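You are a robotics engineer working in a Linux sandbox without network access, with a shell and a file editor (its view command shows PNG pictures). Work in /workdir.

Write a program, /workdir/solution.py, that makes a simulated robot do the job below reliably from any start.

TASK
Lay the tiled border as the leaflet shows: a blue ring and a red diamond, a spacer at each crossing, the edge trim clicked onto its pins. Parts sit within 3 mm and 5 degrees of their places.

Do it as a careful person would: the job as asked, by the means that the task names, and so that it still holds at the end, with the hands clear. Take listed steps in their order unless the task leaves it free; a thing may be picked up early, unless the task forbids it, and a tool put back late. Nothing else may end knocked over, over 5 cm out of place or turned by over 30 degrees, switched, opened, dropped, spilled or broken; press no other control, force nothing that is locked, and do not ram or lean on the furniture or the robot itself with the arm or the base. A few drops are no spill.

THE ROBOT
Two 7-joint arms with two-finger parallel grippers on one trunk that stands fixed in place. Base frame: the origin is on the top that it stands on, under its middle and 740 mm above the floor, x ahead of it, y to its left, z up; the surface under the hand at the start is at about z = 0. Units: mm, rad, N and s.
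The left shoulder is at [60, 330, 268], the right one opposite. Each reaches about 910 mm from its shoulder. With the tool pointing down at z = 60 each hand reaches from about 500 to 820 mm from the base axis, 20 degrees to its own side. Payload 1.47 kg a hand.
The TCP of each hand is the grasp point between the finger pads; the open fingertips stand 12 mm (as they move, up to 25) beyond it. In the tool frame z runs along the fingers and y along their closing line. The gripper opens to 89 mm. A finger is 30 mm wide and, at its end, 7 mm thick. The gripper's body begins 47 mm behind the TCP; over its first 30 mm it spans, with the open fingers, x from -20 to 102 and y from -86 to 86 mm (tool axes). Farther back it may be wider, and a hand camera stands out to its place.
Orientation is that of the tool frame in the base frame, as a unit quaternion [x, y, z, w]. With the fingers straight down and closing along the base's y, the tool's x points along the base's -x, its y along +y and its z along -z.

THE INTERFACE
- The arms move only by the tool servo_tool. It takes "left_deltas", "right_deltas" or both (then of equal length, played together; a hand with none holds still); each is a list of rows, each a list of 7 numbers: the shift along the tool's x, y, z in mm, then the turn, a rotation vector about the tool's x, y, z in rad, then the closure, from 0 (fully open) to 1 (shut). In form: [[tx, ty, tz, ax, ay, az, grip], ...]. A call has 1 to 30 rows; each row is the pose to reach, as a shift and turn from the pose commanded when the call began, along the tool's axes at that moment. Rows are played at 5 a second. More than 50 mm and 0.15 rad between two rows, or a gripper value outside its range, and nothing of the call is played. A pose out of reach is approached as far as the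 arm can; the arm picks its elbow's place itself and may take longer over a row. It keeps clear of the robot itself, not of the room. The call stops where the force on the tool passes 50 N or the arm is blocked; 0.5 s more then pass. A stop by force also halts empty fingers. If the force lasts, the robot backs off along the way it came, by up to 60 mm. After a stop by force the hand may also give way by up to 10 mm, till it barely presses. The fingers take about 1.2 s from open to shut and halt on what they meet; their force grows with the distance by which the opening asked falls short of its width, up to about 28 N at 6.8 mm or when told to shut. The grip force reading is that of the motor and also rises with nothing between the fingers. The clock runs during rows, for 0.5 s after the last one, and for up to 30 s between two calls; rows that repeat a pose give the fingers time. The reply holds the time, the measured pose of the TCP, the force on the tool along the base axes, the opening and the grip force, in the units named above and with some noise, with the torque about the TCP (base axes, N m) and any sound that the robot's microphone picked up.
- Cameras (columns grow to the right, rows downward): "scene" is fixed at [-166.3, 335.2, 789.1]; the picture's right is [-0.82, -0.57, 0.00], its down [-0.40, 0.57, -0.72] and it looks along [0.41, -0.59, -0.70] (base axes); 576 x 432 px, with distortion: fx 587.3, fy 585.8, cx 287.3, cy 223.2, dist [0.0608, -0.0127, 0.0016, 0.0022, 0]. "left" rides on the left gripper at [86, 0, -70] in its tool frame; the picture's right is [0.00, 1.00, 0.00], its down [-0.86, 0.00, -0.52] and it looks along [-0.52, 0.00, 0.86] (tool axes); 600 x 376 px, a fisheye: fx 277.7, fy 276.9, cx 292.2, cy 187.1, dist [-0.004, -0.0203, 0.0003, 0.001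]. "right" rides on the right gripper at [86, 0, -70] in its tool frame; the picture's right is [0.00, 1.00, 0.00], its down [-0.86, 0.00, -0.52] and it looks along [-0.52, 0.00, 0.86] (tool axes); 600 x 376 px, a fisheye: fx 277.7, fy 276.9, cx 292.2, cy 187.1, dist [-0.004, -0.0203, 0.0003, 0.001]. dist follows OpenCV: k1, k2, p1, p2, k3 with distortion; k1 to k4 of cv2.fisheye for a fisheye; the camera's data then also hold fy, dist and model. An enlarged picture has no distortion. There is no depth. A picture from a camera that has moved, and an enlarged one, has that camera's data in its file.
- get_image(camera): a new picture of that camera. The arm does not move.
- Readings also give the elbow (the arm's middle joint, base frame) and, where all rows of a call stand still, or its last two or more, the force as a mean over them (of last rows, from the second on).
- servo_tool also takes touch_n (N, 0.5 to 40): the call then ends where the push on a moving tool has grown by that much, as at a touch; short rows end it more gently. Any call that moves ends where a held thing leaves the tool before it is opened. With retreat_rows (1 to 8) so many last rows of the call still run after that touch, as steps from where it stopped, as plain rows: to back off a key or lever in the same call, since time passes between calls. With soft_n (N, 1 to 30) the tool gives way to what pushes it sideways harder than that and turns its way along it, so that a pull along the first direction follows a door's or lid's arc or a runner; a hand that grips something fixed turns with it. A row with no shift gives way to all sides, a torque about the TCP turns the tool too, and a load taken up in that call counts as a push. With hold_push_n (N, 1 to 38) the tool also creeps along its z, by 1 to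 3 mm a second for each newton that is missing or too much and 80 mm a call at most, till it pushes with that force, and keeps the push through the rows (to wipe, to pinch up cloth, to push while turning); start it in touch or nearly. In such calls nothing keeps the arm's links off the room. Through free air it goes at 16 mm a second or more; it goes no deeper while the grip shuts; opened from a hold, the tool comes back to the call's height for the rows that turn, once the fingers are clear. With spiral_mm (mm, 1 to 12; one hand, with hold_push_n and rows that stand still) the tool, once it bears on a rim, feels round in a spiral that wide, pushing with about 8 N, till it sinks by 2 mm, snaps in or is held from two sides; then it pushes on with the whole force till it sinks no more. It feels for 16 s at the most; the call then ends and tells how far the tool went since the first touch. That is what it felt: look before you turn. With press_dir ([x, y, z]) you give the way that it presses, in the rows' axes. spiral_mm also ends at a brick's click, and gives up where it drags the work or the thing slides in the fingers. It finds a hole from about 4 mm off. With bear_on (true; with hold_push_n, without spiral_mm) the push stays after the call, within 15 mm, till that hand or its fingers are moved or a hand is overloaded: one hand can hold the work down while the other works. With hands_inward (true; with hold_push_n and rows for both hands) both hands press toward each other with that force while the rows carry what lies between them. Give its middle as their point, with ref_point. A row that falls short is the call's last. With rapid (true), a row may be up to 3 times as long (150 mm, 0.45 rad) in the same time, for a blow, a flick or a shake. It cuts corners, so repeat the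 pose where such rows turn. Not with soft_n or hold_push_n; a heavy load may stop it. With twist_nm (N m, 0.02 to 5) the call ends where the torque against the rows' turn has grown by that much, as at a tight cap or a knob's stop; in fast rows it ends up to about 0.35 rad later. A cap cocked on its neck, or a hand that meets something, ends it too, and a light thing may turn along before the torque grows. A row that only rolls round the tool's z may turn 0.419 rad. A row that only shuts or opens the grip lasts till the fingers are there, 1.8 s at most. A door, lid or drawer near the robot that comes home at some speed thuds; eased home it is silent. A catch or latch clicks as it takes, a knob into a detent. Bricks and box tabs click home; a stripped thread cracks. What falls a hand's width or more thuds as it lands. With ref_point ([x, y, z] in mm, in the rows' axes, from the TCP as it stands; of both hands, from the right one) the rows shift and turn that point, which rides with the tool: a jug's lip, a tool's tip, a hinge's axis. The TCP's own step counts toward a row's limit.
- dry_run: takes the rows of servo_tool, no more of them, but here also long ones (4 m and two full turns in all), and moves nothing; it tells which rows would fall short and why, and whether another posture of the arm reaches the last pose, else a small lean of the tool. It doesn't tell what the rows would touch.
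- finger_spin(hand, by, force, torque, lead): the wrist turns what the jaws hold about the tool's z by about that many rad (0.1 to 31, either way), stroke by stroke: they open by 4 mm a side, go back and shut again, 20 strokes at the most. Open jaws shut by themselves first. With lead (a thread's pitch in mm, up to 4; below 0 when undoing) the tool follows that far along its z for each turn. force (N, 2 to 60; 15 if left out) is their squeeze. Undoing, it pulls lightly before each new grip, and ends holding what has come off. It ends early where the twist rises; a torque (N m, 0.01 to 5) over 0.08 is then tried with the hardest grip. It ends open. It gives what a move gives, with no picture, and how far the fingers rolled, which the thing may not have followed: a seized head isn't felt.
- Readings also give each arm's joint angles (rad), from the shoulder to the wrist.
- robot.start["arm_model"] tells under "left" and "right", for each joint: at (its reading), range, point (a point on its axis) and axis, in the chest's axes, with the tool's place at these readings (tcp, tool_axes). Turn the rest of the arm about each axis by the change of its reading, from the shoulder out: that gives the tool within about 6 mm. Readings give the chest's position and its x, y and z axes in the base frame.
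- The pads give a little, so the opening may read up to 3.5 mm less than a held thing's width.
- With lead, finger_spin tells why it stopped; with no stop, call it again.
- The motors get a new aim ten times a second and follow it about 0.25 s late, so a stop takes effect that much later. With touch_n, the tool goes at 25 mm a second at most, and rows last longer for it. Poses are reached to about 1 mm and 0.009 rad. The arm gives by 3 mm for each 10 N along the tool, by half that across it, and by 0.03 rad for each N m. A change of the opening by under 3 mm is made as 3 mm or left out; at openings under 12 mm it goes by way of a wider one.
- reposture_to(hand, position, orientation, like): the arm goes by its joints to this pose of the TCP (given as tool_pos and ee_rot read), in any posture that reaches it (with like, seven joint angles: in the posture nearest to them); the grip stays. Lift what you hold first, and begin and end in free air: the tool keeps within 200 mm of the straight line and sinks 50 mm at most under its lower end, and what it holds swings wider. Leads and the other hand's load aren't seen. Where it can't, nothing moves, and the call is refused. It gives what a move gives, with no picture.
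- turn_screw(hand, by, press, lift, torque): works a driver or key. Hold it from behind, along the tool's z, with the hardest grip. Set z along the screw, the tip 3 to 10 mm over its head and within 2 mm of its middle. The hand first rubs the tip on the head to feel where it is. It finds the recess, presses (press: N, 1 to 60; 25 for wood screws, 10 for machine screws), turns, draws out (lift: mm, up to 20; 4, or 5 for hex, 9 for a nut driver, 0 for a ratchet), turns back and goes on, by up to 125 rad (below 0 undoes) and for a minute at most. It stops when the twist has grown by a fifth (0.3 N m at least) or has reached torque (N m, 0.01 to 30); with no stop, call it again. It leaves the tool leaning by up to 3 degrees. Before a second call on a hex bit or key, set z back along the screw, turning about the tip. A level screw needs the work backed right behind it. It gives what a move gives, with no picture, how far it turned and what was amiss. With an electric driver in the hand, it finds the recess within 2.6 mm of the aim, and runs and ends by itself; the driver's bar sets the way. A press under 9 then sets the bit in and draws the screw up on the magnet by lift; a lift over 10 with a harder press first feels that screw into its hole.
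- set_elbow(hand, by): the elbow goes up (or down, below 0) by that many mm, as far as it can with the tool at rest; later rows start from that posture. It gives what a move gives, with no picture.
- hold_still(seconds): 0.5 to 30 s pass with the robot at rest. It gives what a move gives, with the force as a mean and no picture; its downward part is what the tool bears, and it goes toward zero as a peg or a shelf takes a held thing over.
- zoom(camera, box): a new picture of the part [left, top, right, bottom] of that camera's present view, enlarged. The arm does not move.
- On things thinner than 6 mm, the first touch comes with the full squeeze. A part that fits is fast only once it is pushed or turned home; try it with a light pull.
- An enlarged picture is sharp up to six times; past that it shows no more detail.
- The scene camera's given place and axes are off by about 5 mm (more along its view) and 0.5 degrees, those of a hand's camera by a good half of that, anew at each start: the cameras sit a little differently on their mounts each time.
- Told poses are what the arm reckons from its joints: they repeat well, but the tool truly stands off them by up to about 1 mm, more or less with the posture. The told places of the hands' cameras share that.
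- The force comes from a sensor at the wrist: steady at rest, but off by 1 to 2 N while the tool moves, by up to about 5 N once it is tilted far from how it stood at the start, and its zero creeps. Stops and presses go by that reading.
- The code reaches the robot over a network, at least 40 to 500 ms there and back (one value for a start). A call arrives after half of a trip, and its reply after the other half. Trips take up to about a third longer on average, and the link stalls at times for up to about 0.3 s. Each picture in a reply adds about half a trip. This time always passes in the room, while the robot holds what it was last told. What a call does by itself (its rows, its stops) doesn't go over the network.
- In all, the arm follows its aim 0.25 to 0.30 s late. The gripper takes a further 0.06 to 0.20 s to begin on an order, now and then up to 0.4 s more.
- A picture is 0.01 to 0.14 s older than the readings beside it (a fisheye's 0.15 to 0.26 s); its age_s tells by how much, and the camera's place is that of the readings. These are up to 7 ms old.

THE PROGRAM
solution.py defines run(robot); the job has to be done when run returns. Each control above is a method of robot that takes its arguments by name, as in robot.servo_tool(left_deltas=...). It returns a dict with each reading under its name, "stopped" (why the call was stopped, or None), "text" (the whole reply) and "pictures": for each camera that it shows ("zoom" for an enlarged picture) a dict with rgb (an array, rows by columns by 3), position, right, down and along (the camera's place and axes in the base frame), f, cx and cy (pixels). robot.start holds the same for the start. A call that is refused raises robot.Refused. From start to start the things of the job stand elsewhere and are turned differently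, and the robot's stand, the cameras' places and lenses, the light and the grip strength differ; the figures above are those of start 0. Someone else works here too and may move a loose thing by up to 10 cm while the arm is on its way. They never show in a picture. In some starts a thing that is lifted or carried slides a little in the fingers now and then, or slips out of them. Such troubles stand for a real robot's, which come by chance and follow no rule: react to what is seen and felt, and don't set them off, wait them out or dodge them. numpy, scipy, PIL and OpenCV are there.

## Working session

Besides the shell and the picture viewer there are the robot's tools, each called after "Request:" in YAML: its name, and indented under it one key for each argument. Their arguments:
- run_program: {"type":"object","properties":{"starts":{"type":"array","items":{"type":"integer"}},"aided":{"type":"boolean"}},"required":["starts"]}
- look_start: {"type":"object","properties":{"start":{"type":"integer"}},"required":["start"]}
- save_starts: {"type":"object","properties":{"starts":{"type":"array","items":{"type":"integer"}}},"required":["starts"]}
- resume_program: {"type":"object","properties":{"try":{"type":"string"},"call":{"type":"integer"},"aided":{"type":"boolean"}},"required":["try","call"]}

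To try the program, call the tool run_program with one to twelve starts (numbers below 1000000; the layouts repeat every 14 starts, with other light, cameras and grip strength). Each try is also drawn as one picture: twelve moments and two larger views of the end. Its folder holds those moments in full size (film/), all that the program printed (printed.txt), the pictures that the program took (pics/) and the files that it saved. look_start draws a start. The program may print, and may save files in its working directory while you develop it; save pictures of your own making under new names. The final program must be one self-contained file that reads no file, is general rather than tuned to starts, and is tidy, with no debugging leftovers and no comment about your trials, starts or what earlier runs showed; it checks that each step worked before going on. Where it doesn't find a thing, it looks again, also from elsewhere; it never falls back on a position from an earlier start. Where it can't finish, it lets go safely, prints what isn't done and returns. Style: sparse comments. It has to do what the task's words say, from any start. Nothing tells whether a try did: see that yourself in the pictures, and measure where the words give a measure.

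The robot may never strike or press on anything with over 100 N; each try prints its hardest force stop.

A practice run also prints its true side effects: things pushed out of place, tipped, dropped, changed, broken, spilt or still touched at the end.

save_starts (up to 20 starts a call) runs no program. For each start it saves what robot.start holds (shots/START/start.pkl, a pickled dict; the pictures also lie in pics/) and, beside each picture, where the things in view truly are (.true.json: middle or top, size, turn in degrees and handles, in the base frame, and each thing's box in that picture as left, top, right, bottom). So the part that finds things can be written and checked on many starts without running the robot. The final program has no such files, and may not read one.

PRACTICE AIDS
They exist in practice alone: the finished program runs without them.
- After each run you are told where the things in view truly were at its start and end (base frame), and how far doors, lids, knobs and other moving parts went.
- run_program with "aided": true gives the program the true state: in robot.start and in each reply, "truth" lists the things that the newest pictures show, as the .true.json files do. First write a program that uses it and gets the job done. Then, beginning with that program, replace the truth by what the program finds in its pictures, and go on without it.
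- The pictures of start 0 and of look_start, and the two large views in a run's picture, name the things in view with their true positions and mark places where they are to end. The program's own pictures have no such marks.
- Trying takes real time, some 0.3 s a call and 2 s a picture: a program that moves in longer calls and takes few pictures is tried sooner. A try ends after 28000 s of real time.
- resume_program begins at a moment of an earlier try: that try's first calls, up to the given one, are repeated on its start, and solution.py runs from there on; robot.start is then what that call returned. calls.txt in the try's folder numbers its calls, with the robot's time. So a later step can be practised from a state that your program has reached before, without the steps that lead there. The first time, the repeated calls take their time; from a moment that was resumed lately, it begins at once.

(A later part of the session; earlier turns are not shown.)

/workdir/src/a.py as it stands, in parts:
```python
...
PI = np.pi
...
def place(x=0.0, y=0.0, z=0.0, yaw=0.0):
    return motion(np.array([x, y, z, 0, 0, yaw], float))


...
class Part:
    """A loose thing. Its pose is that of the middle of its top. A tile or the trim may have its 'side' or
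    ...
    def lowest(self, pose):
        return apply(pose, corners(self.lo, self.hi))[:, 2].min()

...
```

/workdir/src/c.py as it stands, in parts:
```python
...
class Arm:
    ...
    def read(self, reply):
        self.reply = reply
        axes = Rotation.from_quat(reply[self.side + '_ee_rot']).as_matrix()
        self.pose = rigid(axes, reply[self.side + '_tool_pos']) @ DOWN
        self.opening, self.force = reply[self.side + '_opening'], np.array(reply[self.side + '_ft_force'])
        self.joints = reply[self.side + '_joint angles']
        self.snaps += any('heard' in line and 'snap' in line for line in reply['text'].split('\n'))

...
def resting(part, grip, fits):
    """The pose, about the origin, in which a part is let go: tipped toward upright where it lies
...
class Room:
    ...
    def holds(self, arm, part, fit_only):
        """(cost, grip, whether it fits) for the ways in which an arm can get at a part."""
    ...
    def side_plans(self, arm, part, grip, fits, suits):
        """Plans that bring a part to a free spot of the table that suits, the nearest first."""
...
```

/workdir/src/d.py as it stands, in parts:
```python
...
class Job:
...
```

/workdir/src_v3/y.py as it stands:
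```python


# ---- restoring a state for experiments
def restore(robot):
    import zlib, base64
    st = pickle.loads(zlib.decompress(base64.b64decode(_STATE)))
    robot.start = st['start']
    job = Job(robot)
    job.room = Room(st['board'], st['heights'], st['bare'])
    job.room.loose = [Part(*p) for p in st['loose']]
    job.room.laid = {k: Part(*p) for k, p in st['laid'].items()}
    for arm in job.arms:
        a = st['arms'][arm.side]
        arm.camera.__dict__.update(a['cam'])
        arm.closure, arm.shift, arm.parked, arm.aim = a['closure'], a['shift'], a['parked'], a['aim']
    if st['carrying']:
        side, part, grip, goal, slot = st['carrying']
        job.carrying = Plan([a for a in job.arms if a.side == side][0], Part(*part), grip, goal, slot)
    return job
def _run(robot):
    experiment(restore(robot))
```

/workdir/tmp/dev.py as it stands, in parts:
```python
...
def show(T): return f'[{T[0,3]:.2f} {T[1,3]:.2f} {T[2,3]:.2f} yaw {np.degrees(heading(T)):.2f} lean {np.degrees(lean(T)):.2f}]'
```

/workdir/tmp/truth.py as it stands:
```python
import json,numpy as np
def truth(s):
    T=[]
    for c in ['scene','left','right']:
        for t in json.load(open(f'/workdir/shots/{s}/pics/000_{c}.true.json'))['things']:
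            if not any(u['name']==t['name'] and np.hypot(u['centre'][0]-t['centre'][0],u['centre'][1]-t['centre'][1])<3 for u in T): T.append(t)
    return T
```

```bash
cd /workdir; cat src/b.py; cat src/w.py src/x.py src/y.py src/z.py
```

```text
# ---------------------------------------------------------------- finding things

CELL = 2.0
GRID = np.stack(np.meshgrid(np.arange(0, 720, CELL), np.arange(-800, 340, CELL), indexing='ij'), -1)
FAR = 430.0


def level(z):
    return np.dstack([GRID, np.full(GRID.shape[:2], float(z))])


def chart(view, z, far=FAR):
    """A view's colours on the plane at height z, and where on it the view sees."""
    points = level(z)
    seen = np.linalg.norm(GRID - view.eye[:2], axis=-1) < far
    seen[seen] = view.sees(points[seen])
    return view.colours(points), seen


def footprint(box, margin):
    pose, lo, hi = box
    outline = cv2.convexHull(apply(pose, corners(lo - margin, hi + margin))[:, :2].astype(np.float32))[:, 0]
    mask = np.zeros(GRID.shape[:2], np.uint8)
    cv2.fillConvexPoly(mask, np.round((outline - GRID[0, 0])[:, ::-1] / CELL).astype(np.int32), 1)
    return mask > 0


def match(evidence, pattern, size, yaws, least, gap):
    """Places (score, x, y, yaw), best first, where evidence (-1 to 1) agrees with pattern(x, y).
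    Complex evidence tells of edges, with twice their direction as its angle."""
    rows, cols = np.nonzero(evidence.real > 0)
    if not len(rows):
        return []
    n = int(size / CELL)
    window = np.s_[max(rows.min() - n, 0):rows.max() + n, max(cols.min() - n, 0):cols.max() + n]
    u, v = np.mgrid[-n:n + 1, -n:n + 1] * CELL
    scores = []
    for yaw in yaws:
        kernel = pattern(u * np.cos(yaw) + v * np.sin(yaw), v * np.cos(yaw) - u * np.sin(yaw))
        kernel = sum(side * s / side.sum() / 2 for s in (1, -1) for side in [np.maximum(kernel * s, 0)])
        field = np.real(evidence[window] * np.exp(-2j * yaw * np.iscomplexobj(evidence))).astype(np.float32)
        scores.append(cv2.filter2D(field, -1, kernel.astype(np.float32), borderType=cv2.BORDER_CONSTANT))
    best, turn, found = np.max(scores, 0), np.argmax(scores, 0), []
    while best.max() > least and len(found) < 12:
        at = np.unravel_index(best.argmax(), best.shape)
        found.append((best[at], *GRID[window][at], yaws[turn[at]]))
        best[np.linalg.norm(GRID[window] - GRID[window][at], axis=-1) < gap] = -1
    return found


def bareness(views, z, far=FAR):
    """How surely some view sees the table through each point at height z, and which any sees."""
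    bare, known = np.zeros(GRID.shape[:2], np.float32), np.zeros(GRID.shape[:2], bool)
    for view in views:
        colours, seen = chart(view, z, far)
        bare = np.maximum(bare, cv2.blur(colours['table'] * seen, (2, 2)))
        known |= seen
    return bare, known


def learn_tint(camera, views):
    points = level(0)[50:225:4, 120:475:4].reshape(-1, 3)
    tints = np.vstack([view.sample(view.tints, view.project(points))[view.sees(points)] for view in views])
    tint = np.median(tints[tints.sum(1) > np.median(tints.sum(1))], 0)
    for _ in range(5):
        tint = np.median(tints[np.argsort(np.linalg.norm(tints - tint, axis=1))[:len(tints) // 3]], 0)
    camera.table = tint


def find_board(views):
    def pattern(x, y):
        out = np.maximum(abs(x + 5) - 80, abs(y) - 130)
        return ((out < 0) & (out > -40)) * 1.0 - ((out > 0) & (out < 12))

    bare, known = bareness(views, BED)
    for _, x, y, yaw in match((1 - 2 * bare) * known, pattern, 175, np.radians(np.arange(-24, 25, 2)), 0.55, 100):
        return place(x, y, 0, yaw)
    return None


def calibrate(camera, views, board):
    """Fits the camera's seat and the board's pose to views of the board from several sides."""
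    def poses(x):
        seat = motion(x[6:12])
        return [view.pose @ inv(view.told @ seat) @ board @ motion(x[:6] + x[12 + 6 * k:18 + 6 * k])
                for k, view in enumerate(views)]

    things = [(view, board_edges(apply(inv(board), view.eye)), ()) for view in views]
    spread = [5, 5, 0, 0, 0, 0.03] + [3] * 3 + [0.006] * 3 + ([0.4] * 3 + [0.001] * 3) * len(views)
    rims = [(view, rows[rows[:, 2] == BED], boxes) for view, rows, boxes in things]
    x, _ = refine(rims, poses, spread, (9, 6, 4, 3, 2))
    x, found = refine(things, poses, spread, (2, 1.5, 1, 1), x)
    if min(share for share, _ in found) < 0.45:
        return None
    camera.mount, camera.margin = x[6:12], 1.2
    return board @ motion(x[:6])


def paint(colour):
    def pattern(x, y):
        u, v = 25 - x, 25 - y
        band = abs(np.hypot(u, v) - 31.5) < 12.5 if colour == 'blue' else abs(u + v - 36) < 14
        return (np.maximum(abs(x), abs(y)) < 25) * (2.0 * band - 1)
    return pattern


def find_tiles(views, allowed):
    """Tiles on the table; of several sightings the nearest counts."""
    sightings = []
    for view in views:
        colours, seen = chart(view, 16, 380)
        for colour in TILES:
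            evidence = (2 * colours[colour] - 1) * (seen & allowed)
            for _, x, y, yaw in match(evidence, paint(colour), 36, np.arange(36) * PI / 18, 0.6, 35):
                tile = Part(colour, place(x, y, 16, yaw))
                tile.pose, share = fit([view], tile, tile.pose, (3, 3, 0, 0, 0, 0.1), (4, 3, 2))
                if share > 0.7:
                    sightings.append((apart(tile.pose, view.pose), tile))
    tiles = []
    for _, tile in sorted(sightings, key=lambda s: s[0]):
        if all(apart(tile.pose, other.pose) > 35 for other in tiles):
            tiles.append(tile)
    return tiles


def find_spacers(views, allowed, z=10):
    votes, voters = np.zeros(GRID.shape[:2]), np.full(GRID.shape[:2], 0.2)
    for view in views:
        colours, seen = chart(view, z)
        votes, voters = votes + colours['spacer'] * seen, voters + seen
    blobs = ((votes / voters > 0.6) & allowed).astype(np.uint8)
    _, _, stats, middles = cv2.connectedComponentsWithStats(blobs)
    return [Part('spacer', place(*(GRID[0, 0] + middle[::-1] * CELL), z + 15.5))
            for middle, area in zip(middles[1:], stats[1:, 4] * CELL ** 2) if 100 < area < 1500]


def find_trim(views, allowed):
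    def pattern(x, y):
        out = np.maximum(abs(x) - 7, abs(y) - 113)
        return (out < -1) * 1.0 - ((out > 1) & (out < 12))

    bare, known = bareness(views, 16)
    evidence = (1 - 2 * bare) * (known & allowed)
    for _, x, y, yaw in match(evidence, pattern, 126, np.radians(np.arange(-90, 90, 2)), 0.55, 60):
        trim = Part('trim', place(x, y, 16, yaw))
        near = sorted(views, key=lambda view: apart(view.pose, trim.pose))[:4]
        trim.pose, _ = fit(near, trim, trim.pose, (2, 4, 0, 0, 0, 0.02), (4, 3, 2), on_table=True)
        return [trim]
    return []


def tile_guesses(views, colour, allowed):
    guesses = []
    for view, z in itertools.product(views, (16, 28, 42)):
        colours, seen = chart(view, z)
        evidence = (2 * colours[colour] - 1) * (seen & allowed)
        guesses += [(score, place(x, y, z, yaw))
                    for score, x, y, yaw in match(evidence, paint(colour), 36, np.arange(36) * PI / 18, 0.4, 25)]
    return [pose for _, pose in sorted(guesses, key=lambda g: -g[0])]


def spacer_guesses(views, allowed):
    """Standing, lying and leaning poses at each green blob."""
    blobs = [raised(spacer.pose, -15.5) for z in (0, BED, FACE) for spacer in find_spacers(views, allowed, z + 10)]
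    stances = [(0, 0, k * PI / 8) for k in range(4)] + [(k * PI / 6, 1.85, PI / 4) for k in range(12)]
    stances += [(k * PI / 4, tilt, roll) for tilt in (0.7, 1.3, 2.6) for roll in (0, PI / 4) for k in range(8)]
    return [blob @ place(yaw=yaw) @ pitched(tilt) @ place(z=14.5, yaw=roll) for yaw, tilt, roll in stances for blob in blobs]


def trim_guesses(views, allowed):
    """Poses from pairs of dark spots that lie as far apart as the trim's holes."""
    guesses = []
    for view, z in itertools.product(views, range(16, 64, 3)):
        points = level(z)[allowed]
        points = points[view.sees(points)][:30000]
        if not len(points):
            continue
        light = view.sample(view.layers[LIGHT], view.project(points[:, None] + np.vstack([(0, 0, 0), ring(5, 0, 8)])))
        dark, holes = np.log((light[:, 1:].min(1) + 10) / (light[:, 0] + 10)), []
        while dark.max() > 0.2 and len(holes) < 8:
            holes.append((dark.max(), points[dark.argmax()]))
            dark[np.linalg.norm(points - holes[-1][1], axis=1) < 8] = 0
        guesses += [(min(s, t), place(*(a + b) / 2, np.arctan2(a[0] - b[0], b[1] - a[1])))
                    for (s, a), (t, b) in itertools.combinations(holes, 2) if abs(np.linalg.norm(a - b) - 170) < 2.5]
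    return [pose for _, pose in sorted(guesses, key=lambda g: -g[0])]


def outline_guesses(views, part, allowed):
    """Poses at which a view shows edges all round the part's upper face."""
    def pattern(x, y):
        u, v = abs(x) - part.hi[0], abs(y) - part.hi[1]
        return np.maximum(1 - abs(u) / 2.5, 0) * (v < -1) - np.maximum(1 - abs(v) / slack, 0) * (u < -1)

    guesses, trim = [], part.kind == 'trim'
    slack, yaws = (4, np.arange(-90, 90, 1.5)) if trim else (2.5, np.arange(0, 90 + 90 * (part.up == 'side'), 5))
    for view, z in itertools.product(views, part.height + np.array([0, 6, BED, FACE - 4])):
        light = np.log(view.sample(cv2.blur(view.layers[LIGHT], (2, 2)), view.project(level(z))) + 10)
        slope = cv2.Sobel(light, -1, 0, 1) + 1j * cv2.Sobel(light, -1, 1, 0)
        seen = allowed.copy()
        seen[allowed] = view.sees(level(z)[allowed])
        evidence = seen * slope ** 2 / (abs(slope) ** 2 + 0.1)
        guesses += [(score, place(x, y, z, yaw))
                    for score, x, y, yaw in match(evidence, pattern, part.hi[1] + 12, np.radians(yaws), 0.3, 8)[:5]]
    return [pose for _, pose in sorted(guesses, key=lambda g: -g[0])]


def guesses_for(views, lost, others):
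    """Ways in which a lost part may lie, the likelier first: (which face is up, poses)."""
    kind = lost.kind
    allowed = np.linalg.norm(GRID - lost.pose[:2, 3], axis=-1) < (260 if kind == 'trim' else 160)
    if kind == 'spacer':
        for other in others:
            allowed &= ~footprint(other.box(), 2) | (other.kind != kind)
        yield 'top', spacer_guesses(views, allowed)
    elif kind == 'trim':
        yield 'top', trim_guesses(views, allowed)[:16] + [trim.pose for trim in find_trim(views, allowed)]
    else:
        yield 'top', tile_guesses(views, kind, allowed)
    if lost.up != 'top':
        yield lost.up, [lost.pose]
    for up in {'spacer': (), 'trim': ('side',)}.get(kind, ('back', 'side')):
        yield up, outline_guesses(views, Part(kind, lost.pose, up), allowed)


def find_lost(views, lost, others):
    """The part as it now lies near its last pose, in whatever way; None where it isn't seen."""
    kin = [other for other in others if other.kind == lost.kind or other.kind in TILES and lost.kind in TILES]

    def new(pose):
        return all(np.linalg.norm(pose[:3, 3] - other.pose[:3, 3]) > 13 for other in kin)

    def plain(part):
        colours = views[0].colours(apply(part.pose, lattice(part.lo * (0.8, 0.8, 0), part.hi * 0.8, 5))[None])
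        return (colours['blue'] + colours['red'] + colours['table']).mean() < 0.25

    best, most = None, 0.6
    spread = (4, 4, 4, 0.1, 0.03, 0.05) if lost.kind == 'trim' else (4, 4, 4, 0.2, 0.2, 0.2)
    for up, guesses in guesses_for(views, lost, others):
        for guess in list(filter(new, guesses))[:200 if lost.kind == 'spacer' else 40]:
            part = Part(lost.kind, guess, up)
            part.pose, share = fit(views, part, guess, spread, (7, 5, 3, 2, 1, 0.8), on_table=guess[2, 3] < 17)
            if up != 'top' or lost.kind == 'trim':
                share -= 0.08 + 0.015 * min(6, *abs(part.lowest(part.pose) - np.array([0, BED, FACE])))
            seen = all(view.sees(apply(part.pose, lattice(part.lo, part.hi, 12))).mean() > 0.4 for view in views)
            if share > most and seen and new(part.pose) and (up == 'top' or plain(part)):
                best, most = part, share
            if most > 0.88:
                break
        note('  lost', lost.kind, up, len(guesses), best and show(best.pose), round(most, 2))  #DEV
        if most > 0.75:
            break
    for view in views: keep(view, [(best.edges(view, True), best.pose, ())] if best else [])  #DEV
    return best


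def square(n):
    return np.ones((n, n), np.uint8)


def without_specks(mask, cells, area):
    mask = cv2.morphologyEx(mask.astype(np.uint8), cv2.MORPH_OPEN, square(cells))
    _, labels, stats, _ = cv2.connectedComponentsWithStats(mask, connectivity=4)
    return (mask > 0) & (stats[labels, 4] * CELL ** 2 > area)


def table_map(views):
    """Where the table is bare, and where it is at all."""
    bare = cv2.morphologyEx((bareness(views, 0, 650)[0] > 0.5).astype(np.uint8), cv2.MORPH_CLOSE, square(2))
    bare = without_specks(bare, 3, 4000)
    table = np.zeros(bare.shape, np.uint8)
    cv2.fillConvexPoly(table, cv2.convexHull(np.argwhere(bare)[:, ::-1].astype(np.int32)), 1)
    table = np.maximum.accumulate(cv2.erode(table, square(5)), 0) > 0
    return bare, table


def standing(covered, behind):
    """Heights of what isn't part of the job: wide things behind x are taken as leaflet tents."""
    wide = cv2.morphologyEx((covered & (GRID[..., 0] > behind)).astype(np.uint8), cv2.MORPH_OPEN, square(33))
    wide = cv2.dilate(wide, square(5)) & covered
    depth = np.cumsum(wide, 0) * CELL
    return np.where(wide > 0, np.clip(10 + 2.9 * depth, 10, 280), 60.0 * covered)


# ---- fault injection (development only)
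import random
_DROP = {'blue': 0.035, 'red': 0.035, 'spacer': 0.06, 'trim': 0.12}
_LEFT = {'blue': 3, 'red': 3, 'spacer': 5, 'trim': 4}
_JOB = [None]
_init, _play = Job.__init__, Arm.play
def _job_init(self, robot):
    _init(self, robot); _JOB[0] = self
def _faulty(self, path, **options):
    job = _JOB[0]; plan = job and job.carrying
    if plan and plan.arm is self and not options and self.opening > plan.width - 4 and _LEFT[plan.part.kind]:
        kind = plan.part.kind
        for k, pose in enumerate(path):
            low = apply(pose @ inv(plan.grip), corners(plan.part.lo, plan.part.hi))[:, 2].min()
            if low > 27 and random.random() < _DROP[kind]:
                _LEFT[kind] -= 1
                path = (path + [path[-1]] * 3)[:k + 3]
                rows = self.rows(path)
                self.ask(plan.width + 8)
                for row in rows[self.side + '_deltas'][k:]: row[6] = self.closure
                self.read(self.robot.servo_tool(**rows)); self.aim = self.pose
                note('INJECT', kind, show(pose @ inv(plan.grip)))
                self.ask(0); _play(self, [self.aim] * 3)
                return False
    return _play(self, path, **options)
Job.__init__, Arm.play = _job_init, _faulty


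def experiment(job):
    laid, step = len(job.room.laid), job.next_step
    job.next_step = lambda: step() if len(job.room.laid) <= laid + 1 or 'trim' in job.room.laid else None
    job.let_go()
    job.work()
    job.finish()
    print(job.undone())


# ---- restoring a state for experiments
def restore(robot):
    import zlib, base64
    st = min(pickle.loads(zlib.decompress(base64.b64decode(_STATE))), key=lambda s: abs(s['start']['time_s'] - robot.start['time_s']))
    note('resumed at', st['start']['time_s'], robot.start['time_s'])
    robot.start = st['start']
    job = Job(robot)
    job.room = Room(st['board'], st['heights'], st['bare'])
    job.room.loose = [Part(*p) for p in st['loose']]
    job.room.laid = {k: Part(*p) for k, p in st['laid'].items()}
    job.lost = st['lost'] and Part(*st['lost'])
    job.__dict__.update(st['flags'])
    for arm in job.arms:
        a = st['arms'][arm.side]
        arm.camera.__dict__.update(a['cam'])
        arm.closure, arm.shift, arm.parked, arm.aim = a['closure'], a['shift'], a['parked'], a['aim']
    if st['carrying']:
        side, part, grip, goal, slot = st['carrying']
        job.carrying = Plan([a for a in job.arms if a.side == side][0], Part(*part), grip, goal, slot)
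    return job
def _run(robot):
    experiment(restore(robot))


# ---- development harness
import pickle, time, traceback, os
np.set_printoptions(precision=2, suppress=True, linewidth=200)
_LOG, _REC, _KEEP = [None], [], []
def note(*a):
    t = _REC[-1][2].get('time_s', 0) if _REC and isinstance(_REC[-1][2], dict) else 0
    print(f'{len(_REC):3d}', *a, file=_LOG[0], flush=True)
def show(T): return f'[{T[0,3]:.2f} {T[1,3]:.2f} {T[2,3]:.2f} y{np.degrees(heading(T)):.2f} l{np.degrees(lean(T)):.1f}]'
def brief(r):
    return ' | '.join(l for l in r['text'].split('\n') if not l.startswith(('left_', 'right_', 'chest', 'time')) and 'joints allow' not in l)[:260]
def keep(view, items): pass
class _Recorder:
    def __init__(s, robot): s.robot, s.start, s.Refused = robot, robot.start, robot.Refused; s.t = {}
    def __getattr__(s, name):
        def call(**kw):
            t0 = time.time()
            try: r = getattr(s.robot, name)(**kw)
            except s.Refused as e:
                _REC.append((name, kw, str(e))); note('REFUSED', name, e); raise
            a = s.t.setdefault(name, [0, 0]); a[0] += 1; a[1] += time.time() - t0
            q = dict(r); q['pictures'] = {k: dict(p, rgb=cv2.imencode('.png', p['rgb'])[1]) for k, p in r.get('pictures', {}).items()}
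            _REC.append((name, kw, q))
            if 'heard' in r.get('text', ''): note('  HEARD', brief(r))
            return r
        return call
_run = run
def run(robot):
    _LOG[0] = open('log.txt', 'w'); r = _Recorder(robot); t0 = time.time()
    try: _run(r)
    except Exception: traceback.print_exc(); traceback.print_exc(file=_LOG[0])
    note('END sim', [x[2].get('time_s') for x in _REC if isinstance(x[2], dict) and 'time_s' in x[2]][-1:], 'real', round(time.time() - t0), 'cpu', round(time.process_time()), {k: (v[0], round(v[1])) for k, v in r.t.items()})
    pickle.dump((robot.start, _REC), open('rec.pkl', 'wb'))
```

```bash
cd /workdir; ls runs | tail -20; cat runs/021*/log.txt | cut -c1-220 | head -120; cat tmp/state.py; cat tmp/js.py | head -50
```

```text
017_start37
017_start38
017_start39
017_start40
017_start41
018_start37
018_start38
018_start39
019_start33
019_start37
019_start38
019_start39
020_start42
020_start43
020_start44
020_start45
020_start46
020_start47
021_start43
022_start45
  0 resumed at 1027.3 1027.3
  9   lost trim top 14 None 0.6
  9   lost trim side 40 [226.96 -231.92 25.02 y-0.01 l1.7] 0.88
  9 TROUBLE a part is out of reach 
 28 stock 
 31   elbow left [-30.1 485.1] [-68.0, 420.0, 520.8]
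 38   lost trim top 10 None 0.6
 38   lost trim side 40 [227.15 -232.33 25.88 y-0.12 l0.9] 0.89
 40 plan right trim [227.15 -232.33 25.88 y179.88 l0.9] pick [227.36 -227.43 40.58 y-90.04 l11.1] -> None [180.00 -235.24 14.00 y179.88 l0.0]
 43   spot trim [226.69 -232.54 25.77 y-179.98 l0.8] 0.95 moved 0.5
 46 TROUBLE the fingers met something 
 53   lost trim top 16 None 0.6
 53   lost trim side 1 [226.56 -231.73 24.85 y-179.99 l2.3] 0.88
 55   drag trim [226.56 -231.73 24.85 y-179.99 l2.3] [-24.   0.   0.]
 57 TROUBLE a part had to be drawn clear 
 66   lost trim top 16 None 0.6
 66   lost trim side 1 [225.87 -231.76 25.31 y179.85 l2.9] 0.9
 66 TROUBLE a part is out of reach 
 79   elbow right [-130.9 -364.1] [-47.9, -269.9, 539.0]
 87 stock 
 90   elbow left [  4.1 521.9] [-45.0, 459.8, 513.9]
 97   lost trim top 7 None 0.6
 97   lost trim side 40 [225.68 -232.09 25.47 y-0.19 l0.9] 0.89
 99 plan right trim [225.68 -232.09 25.47 y179.81 l0.9] pick [225.99 -202.17 40.31 y-90.11 l11.2] -> None [180.00 -235.24 14.00 y179.81 l0.0]
102   spot trim [225.36 -231.46 25.31 y179.86 l0.8] 0.94 moved 0.7
105 TROUBLE the fingers met something 
112   lost trim top 13 None 0.6
112   lost trim side 1 [225.86 -231.75 25.69 y179.92 l1.8] 0.91
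114   drag trim [225.86 -231.75 25.69 y-0.08 l1.8] [-24.   0.   0.]
116 TROUBLE a part had to be drawn clear 
124   lost trim top 16 None 0.6
124   lost trim side 1 [224.04 -232.07 25.28 y-0.28 l2.6] 0.89
124 TROUBLE a part is out of reach 
137   elbow right [-130.8 -359.8] [-48.1, -268.1, 538.0]
145 stock 
148   elbow left [ 37.  547.1] [-82.0, 380.9, 525.1]
155   lost trim top 10 None 0.6
155   lost trim side 40 [224.01 -232.22 25.68 y-0.34 l0.8] 0.9
160 plan left trim [224.01 -232.22 25.68 y179.66 l0.8] pick [224.22 -227.30 40.37 y89.73 l11.1] -> None [180.00 -235.24 14.00 y179.66 l0.0]
163   spot trim [223.30 -231.31 26.52 y179.91 l1.0] 0.96 moved 1.1
167   grip 16.0 27.9
175 plan left trim [180.00 -235.24 14.00 y179.66 l0.0] pick [180.18 -205.23 28.66 y89.66 l11.5] -> None [180.00 -235.24 14.00 y179.66 l0.0]
178   spot trim [182.20 -235.68 14.63 y-179.56 l0.8] 1.00 moved 2.2
182   grip 16.0 28.2
190 plan left trim [180.00 -235.24 14.00 y179.66 l0.0] pick [180.05 -226.60 29.80 y89.66 l20.1] -> None [180.00 -235.24 14.00 y179.66 l0.0]
193   spot trim [181.15 -235.29 14.20 y-179.75 l1.4] 1.00 moved 1.2
197   grip 16.0 28.3
205 plan left trim [180.00 -235.24 14.00 y179.66 l0.0] pick [180.20 -201.60 29.80 y89.66 l20.1] -> None [180.00 -235.24 14.00 y179.66 l0.0]
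208   spot trim [181.61 -236.21 14.27 y-179.75 l1.1] 1.00 moved 1.9
212   grip 16.0 27.8
221   cut left [319.70 253.10 325.10 y90.32 l0.7] aim [320.00 250.00 330.00 y90.00 l0.0] [0.3, 0.0, 0.1] 
222 END sim [1436.9] real 477 cpu 104 {'servo_tool': (124, 265), 'dry_run': (47, 70), 'zoom': (16, 12), 'get_image': (30, 22), 'set_elbow': (5, 5)}
# usage: state.py RUN K [RUN K ...]: dumps the job's states after K calls, for resume experiments (build.sh exp)
import sys
args=sys.argv[1:]; sys.argv=sys.argv[:1]
exec(open('/workdir/tmp/replay.py').read())
import zlib,base64
os.makedirs('/workdir/tmp/states',exist_ok=True)
STATES={}
for name,K in zip(args[::2],args[1::2]):
    f=f'/workdir/tmp/states/{name}_{K}.pkl'
    if not os.path.exists(f):
        job=replay(name,int(K),10**9)
        room=job.room
        heights=np.zeros(GRID.shape[:2],np.float32)
        for z,d in zip(STOREYS,room.distance): heights[d==0]=z+1
        P=lambda p:p and (p.kind,p.pose,getattr(p,'up','top'))
        c=job.carrying
        st=dict(board=room.board,heights=heights,bare=room.bare,loose=[P(p) for p in room.loose],laid={k:P(p) for k,p in room.laid.items()},
          arms={a.side:dict(cam=dict(a.camera.__dict__),closure=a.closure,shift=a.shift,parked=a.parked,aim=a.aim) for a in job.arms},
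          carrying=c and (c.arm.side,P(c.part),c.grip,c.goal,c.slot),lost=P(job.lost),
          flags={k:getattr(job,k) for k in ('crooked','disturbed','clicked','searches')})
        st['start']={k:v for k,v in RB.start.items() if k!='pictures'}
        st['start']['pictures']={s:{k:v for k,v in p.items() if k!='rgb'} for s,p in RB.start['pictures'].items()}
        for n,kw,r in RB.rec[:RB.k]:
            if isinstance(r,dict) and 'left_tool_pos' in r: st['start'].update({k:v for k,v in r.items() if k!='pictures'})
        pickle.dump(st,open(f,'wb'))
    st=pickle.load(open(f,'rb')); STATES[f]=st
    print(name,K,'t',st['start']['time_s'],'laid',len(st['laid']),'loose',[p[0] for p in st['loose']],'carrying',st['carrying'] and st['carrying'][1][0],'lost',st['lost'] and st['lost'][0])
open('/workdir/src/state.py','w').write('_STATE = %r\n'%base64.b64encode(zlib.compress(pickle.dumps(list(STATES.values())))))
exec(open('/workdir/tmp/dev.py').read())
run,side=sys.argv[1:3]
start,rec=pickle.load(open(glob.glob(f'/workdir/runs/{run}*/rec.pkl')[0],'rb'))
class Rb: pass
rb=Rb(); rb.start=start; a=Arm(rb,side); last=a.unfold(a.pose)
for k,(n,kw,r) in enumerate(rec,1):
    if n=='servo_tool' and isinstance(r,dict) and side+'_deltas' in kw:
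        a.read(r); u=a.unfold(a.pose)
        if abs(u[3]-last[3])>0.4 or abs(u[1]-last[1])>0.4:
            print(k,'r%.0f b%.0f z%.0f d%.0f'%tuple(u[:4]*(1,57.3,1,57.3)),np.array(r[side+'_joint angles']),r[side+'_elbow']); last=u
```

```bash
cd /workdir; cat tmp/dev.py; cat tmp/edit1.py | head -20; cat tmp/ev.sh; ls tmp/states; cat tmp/pics.py
```

```text
import sys,pickle,glob,json
for _n in 'abcd':
    try: exec(compile(open(f'/workdir/src/{_n}.py').read(),f'/workdir/src/{_n}.py','exec'))
    except FileNotFoundError: pass
np.set_printoptions(precision=2,suppress=True,linewidth=170)
sys.path.insert(0,'/workdir/tmp')
from truth import truth
def oldtool(q):
    return rigid(Rotation.from_rotvec([0,0,q[3]]).as_matrix()@Rotation.from_rotvec([q[4],q[5],0]).as_matrix()@np.diag([-1.,1,-1]),q[:3])
def oldview(p,mount=None):
    if isinstance(p,str): p=pickle.load(open(p,'rb'))
    if 'q' in p: tool=oldtool(p['q'])
    else:
        u,_,v=np.linalg.svd(np.c_[p['right'],p['down'],p['along']]); tool=rigid(u@v,p['position'])@inv(rigid(CAMERA_AXES,CAMERA_AT))
    return View(p,tool@np.diag([-1.,1,-1,1]),p.get('opening',88.9),Camera() if mount is None else mount)
def draw(view,items,k=1.5,im=None,boxes=()):
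    if im is None: im=cv2.resize(np.clip(view.rgb[:,:,::-1]*1.2,0,255).astype(np.uint8),None,fx=k,fy=k,interpolation=cv2.INTER_CUBIC)
    for rows,T in items:
        rows=rows(T) if callable(rows) else rows
        P=apply(T,rows[:,:3]); ok=view.sees(P,boxes)
        for u,o in zip(view.project(P),ok):
            if abs(u).max()<5000: cv2.circle(im,tuple((((u+.5)*k-.5)*16).astype(int).tolist()),20,(0,255,255) if o else (255,0,255),-1,cv2.LINE_AA,4)
    return im
def drawhand(view,im,k=1.5):
    for T,lo,hi in hand_boxes(view.shift@view.hand,view.opening,0):
        P=apply(T,np.vstack([np.linspace(a,b,30) for a,b in itertools.combinations(corners(lo,hi),2) if (a!=b).sum()==1]))
        for u in view.project(P):
            if abs(u).max()<5000: cv2.circle(im,tuple((((u+.5)*k-.5)).astype(int).tolist()),1,(255,255,0),-1)
    return im
def montage(ims,cols,out='/workdir/tmp/g1.png'):
    h=max(i.shape[0] for i in ims); w=max(i.shape[1] for i in ims)
    o=np.zeros((h*((len(ims)+cols-1)//cols),w*cols,3),np.uint8)
    for k,i in enumerate(ims): o[k//cols*h:k//cols*h+i.shape[0], k%cols*w:k%cols*w+i.shape[1]]=i
    cv2.imwrite(out,o)
def show(T): return f'[{T[0,3]:.2f} {T[1,3]:.2f} {T[2,3]:.2f} yaw {np.degrees(heading(T)):.2f} lean {np.degrees(lean(T)):.2f}]'
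def sub(path, *pairs):
    s=open(path).read()
    for a,b in pairs:
        assert s.count(a)==1,(path,a,s.count(a))
        s=s.replace(a,b)
    open(path,'w').write(s)
#!/bin/bash
# ev.sh RUN [from call] [to call]
awk -v a=${2:-0} -v b=${3:-99999} '$1>=a && $1<=b' /workdir/runs/$1*/log.txt | grep -E "TROUBLE|END|Error|REFUSED|lost|stock|INJECT|plan .*None|held thing|spot .* 0\.[0-5]" | grep -v "stopped on its way" | sed -E 's/(\.[0-9])[0-9]/\1/g; s/stopped in row.*//; s/ +/ /g' | cut -c1-170
020_start42_535.pkl
020_start43_775.pkl
020_start44_435.pkl
020_start45_191.pkl
# pics.py RUN k k ... [RUN k ...] : raw pictures of the given calls -> tmp/g1.png
import sys
args=sys.argv[1:]; sys.argv=sys.argv[:1]
exec(open('/workdir/tmp/replay.py').read())
ims=[]
for a in args:
    if 'start' in a: rec=Replay(a).rec; continue
    k=int(a)
    while not (isinstance(rec[k-1][2],dict) and rec[k-1][2]['pictures']): k-=1
    im=np.clip(cv2.imdecode(list(rec[k-1][2]['pictures'].values())[0]['rgb'],1)[:,:,::-1]*1.2,0,255).astype(np.uint8).copy(); cv2.putText(im,str(k),(5,20),0,.7,(255,255,255),2); ims.append(im)
montage(ims,3 if len(ims)!=4 else 2)
```

```bash
cd /workdir; cat > tmp/plan1.py <<'EOF'
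exec(open('/workdir/tmp/dev.py').read())
def note(*a): print(*a)
def keep(*a): pass
def load(name):
    st=pickle.load(open(f'/workdir/tmp/states/{name}.pkl','rb'))
    class Rb:
        start=st['start']
        class Refused(Exception): pass
        def dry_run(s,**k): return {'text':'every row is in reach'}
    job=Job(Rb())
    job.room = Room(st['board'], st['heights'], st['bare'])
    job.room.loose = [Part(*p) for p in st['loose']]
    job.room.laid = {k: Part(*p) for k, p in st['laid'].items()}
    return job
EOF
cat > tmp/p1.py <<'EOF'
exec(open('/workdir/tmp/plan1.py').read())
job=load('020_start43_775'); room=job.room
print(show(room.board))
for pose in (place(227,-232,26,0), place(180,-235,14,PI), place(180,-235,14,0)):
  part=Part('trim',pose,'side'); room.loose=[part]
  for arm in job.arms:
    H=room.holds(arm,part,False)
    print(arm.side,len(H),[(round(c,1),f) for c,g,f in H[:12]], sum(f for c,g,f in H))
    for c,g,f in [h for h in H if h[2]][:2]:
        rest=resting(part,g,f); print(' rest',show(rest),'low',part.lowest(rest),'hand',show(rest@g))
        pl=list(itertools.islice(room.side_plans(arm,part,g,f,lambda p:True),3))
        print('  ',[show(p.goal) for p in pl])
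EOF
python3 tmp/p1.py
```

```text
[306.52 -230.43 0.00 yaw 0.18 lean 0.00]
right 38 [(0.5, True), (np.float64(1.4), True), (np.float64(1.7), True), (np.float64(2.4), True), (np.float64(2.4), True), (np.float64(2.9), True), (np.float64(3.4), True), (np.float64(13.8), False), (np.float64(13.8), False), (np.float64(14.4), False), (np.float64(14.4), False), (np.float64(14.4), False)] 7
 rest [-5.89 0.00 16.81 yaw 0.00 lean 57.30] low 2.518462786180045 hand [-22.46 25.00 27.45 yaw -90.00 lean 57.30]
   []
 rest [-5.89 0.00 16.81 yaw 0.00 lean 57.30] low 2.518462786180038 hand [-22.46 0.00 27.45 yaw -90.00 lean 57.30]
   []
left 26 [(0.5, True), (np.float64(1.4), True), (np.float64(2.4), True), (np.float64(3.4), True), (np.float64(13.8), False), (np.float64(14.4), False), (np.float64(14.4), False), (np.float64(15.0), False), (np.float64(15.5), False), (np.float64(15.5), False), (np.float64(15.9), False), (np.float64(17.0), False)] 4
 rest [-5.89 0.00 16.81 yaw 0.00 lean 57.30] low 2.5184627861800344 hand [-22.46 25.00 27.45 yaw 90.00 lean 57.30]
   []
 rest [-5.89 0.00 16.81 yaw 0.00 lean 57.30] low 2.518462786180038 hand [-22.46 0.00 27.45 yaw 90.00 lean 57.30]
   []
right 35 [(np.float64(4.1), True), (np.float64(4.1), True), (np.float64(5.6), True), (9.5, False), (9.8, False), (9.8, False), (np.float64(10.1), False), (10.3, False), (10.3, False), (10.3, False), (10.3, False), (np.float64(10.4), False)] 3
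 rest [5.89 -0.00 16.81 yaw 180.00 lean 57.30] low 2.518462786180052 hand [22.46 68.00 27.45 yaw -90.00 lean 57.30]
   []
 rest [5.89 -0.00 16.81 yaw 180.00 lean 57.30] low 2.5184627861800486 hand [22.46 50.00 27.45 yaw -90.00 lean 57.30]
   []
left 19 [(np.float64(4.1), True), (np.float64(4.1), True), (9.5, False), (9.8, False), (10.3, False), (10.3, False), (np.float64(10.4), False), (np.float64(10.6), False), (10.9, False), (10.9, False), (11.0, False), (11.8, False)] 2
 rest [5.89 -0.00 16.81 yaw 180.00 lean 57.30] low 2.5184627861800273 hand [22.46 68.00 27.45 yaw 90.00 lean 57.30]
   []
 rest [5.89 -0.00 16.81 yaw 180.00 lean 57.30] low 2.518462786180031 hand [22.46 50.00 27.45 yaw 90.00 lean 57.30]
   []
right 35 [(np.float64(4.1), True), (np.float64(4.1), True), (np.float64(5.6), True), (9.5, False), (9.8, False), (9.8, False), (np.float64(10.1), False), (10.3, False), (10.3, False), (10.3, False), (10.3, False), (np.float64(10.4), False)] 3
 rest [-5.89 0.00 16.81 yaw 0.00 lean 57.30] low 2.518462786180052 hand [-22.46 68.00 27.45 yaw -90.00 lean 57.30]
   []
 rest [-5.89 0.00 16.81 yaw 0.00 lean 57.30] low 2.5184627861800486 hand [-22.46 50.00 27.45 yaw -90.00 lean 57.30]
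   []
left 19 [(np.float64(4.1), True), (np.float64(4.1), True), (9.5, False), (9.8, False), (10.3, False), (10.3, False), (np.float64(10.4), False), (np.float64(10.6), False), (10.9, False), (10.9, False), (11.0, False), (11.8, False)] 2
 rest [-5.89 0.00 16.81 yaw 0.00 lean 57.30] low 2.5184627861800273 hand [-22.46 68.00 27.45 yaw 90.00 lean 57.30]
   []
 rest [-5.89 0.00 16.81 yaw 0.00 lean 57.30] low 2.518462786180031 hand [-22.46 50.00 27.45 yaw 90.00 lean 57.30]
   []
```

```bash
cd /workdir; cat tmp/calls.py; python3 tmp/calls.py 021_start43 44-46 55-58 104-105 | cut -c1-330
```

```text
import sys,pickle,glob,numpy as np
from scipy.spatial.transform import Rotation as R
np.set_printoptions(precision=2,suppress=True,linewidth=200)
run=sys.argv[1]; start,rec=pickle.load(open(glob.glob(f'/workdir/runs/{run}*/rec.pkl')[0],'rb'))
for a in sys.argv[2:]:
    lo,hi=map(int,a.split('-'))
    for k in range(lo,hi+1):
        n,kw,r=rec[k-1]
        if n!='servo_tool': print(k,n); continue
        s='left' if 'left_deltas' in kw else 'right'; rows=np.array(kw[s+'_deltas'])
        M=R.from_quat(r[s+'_ee_rot']).as_matrix(); yaw=np.degrees(np.arctan2(-M[1,0],-M[0,0]))
        d=M@rows[-1,:3]
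        print(k,s[0],len(rows),'d',d,'dyaw %.2f'%-np.degrees(rows[-1,5]),'->',np.array(r[s+'_tool_pos']),'yaw %.2f'%yaw,'F',r[s+'_ft_force'],'o',r[s+'_opening'],'t',r['time_s'],{k:v for k,v in kw.items() if 'deltas' not in k},'S' if r['stopped'] else '')
    print()
44 dry_run
45 r 5 d [ -1.19  -0.08 -46.1 ] dyaw 0.12 -> [ 227.5 -228.    64.7] yaw -89.76 F [-0.6, -0.2, 0.6] o 28.8 t 1120.8 {} 
46 r 7 d [ -0.1   0.1 -24. ] dyaw 0.00 -> [ 229.2 -226.7   45.1] yaw -89.98 F [-0.8, -0.3, 1.4] o 28.8 t 1122.9 {'touch_n': 5} S

55 r 6 d [-49.06   9.22 -67.67] dyaw 0.00 -> [ 230.8 -236.4   84.3] yaw 135.08 F [-0.7, -0.4, 0.4] o 0.0 t 1142.2 {} 
56 r 15 d [ -0.11  -0.1  -42.  ] dyaw 0.00 -> [ 230.5 -236.1   53.2] yaw 135.06 F [-0.6, -0.7, 1.5] o 0.0 t 1145.2 {'touch_n': 3} S
57 r 11 d [-24.    -0.05  -0.64] dyaw 0.00 -> [ 226.2 -236.    54.3] yaw 135.06 F [-1.7, -1.0, 5.2] o 0.0 t 1147.4 {'touch_n': 8} S
58 r 3 d [0. 0. 0.] dyaw -0.00 -> [ 225.8 -236.1   54. ] yaw 135.06 F [-0.6, -0.4, 0.3] o 8.0 t 1149.5 {} 

104 r 5 d [ -1.09   0.38 -46.19] dyaw 0.04 -> [ 226.6 -202.7   63. ] yaw -89.99 F [-0.4, -0.1, 0.5] o 28.2 t 1237.8 {} 
105 r 7 d [ -0.37  -0.1  -24.  ] dyaw 0.00 -> [ 227.3 -201.8   45.6] yaw -89.99 F [-0.6, -0.3, 1.5] o 28.2 t 1239.7 {'touch_n': 5} S
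```

```bash
cd /workdir; python3 tmp/pics.py 021_start43 4 9 43 53; ls runs/021_start43 runs/021_start43/film | head -40; cat runs/021_start43/printed.txt | tail -20
```

```text
runs/021_start43:
calls.txt
film
film.png
log.txt
pics
printed.txt
rec.pkl
solution.py

runs/021_start43/film:
00_0s.png
01_48s.png
02_86s.png
03_138s.png
04_222s.png
05_344s.png
06_474s.png
07_648s.png
08_800s.png
09_990s.png
10_1176s.png
11_1437s.png
Setback: a part is out of reach
Setback: the fingers met something
Setback: a part had to be drawn clear
Setback: a part is out of reach
Setback: the fingers met something
Setback: a part had to be drawn clear
Setback: a part is out of reach
['the trim', 'the last check']
```

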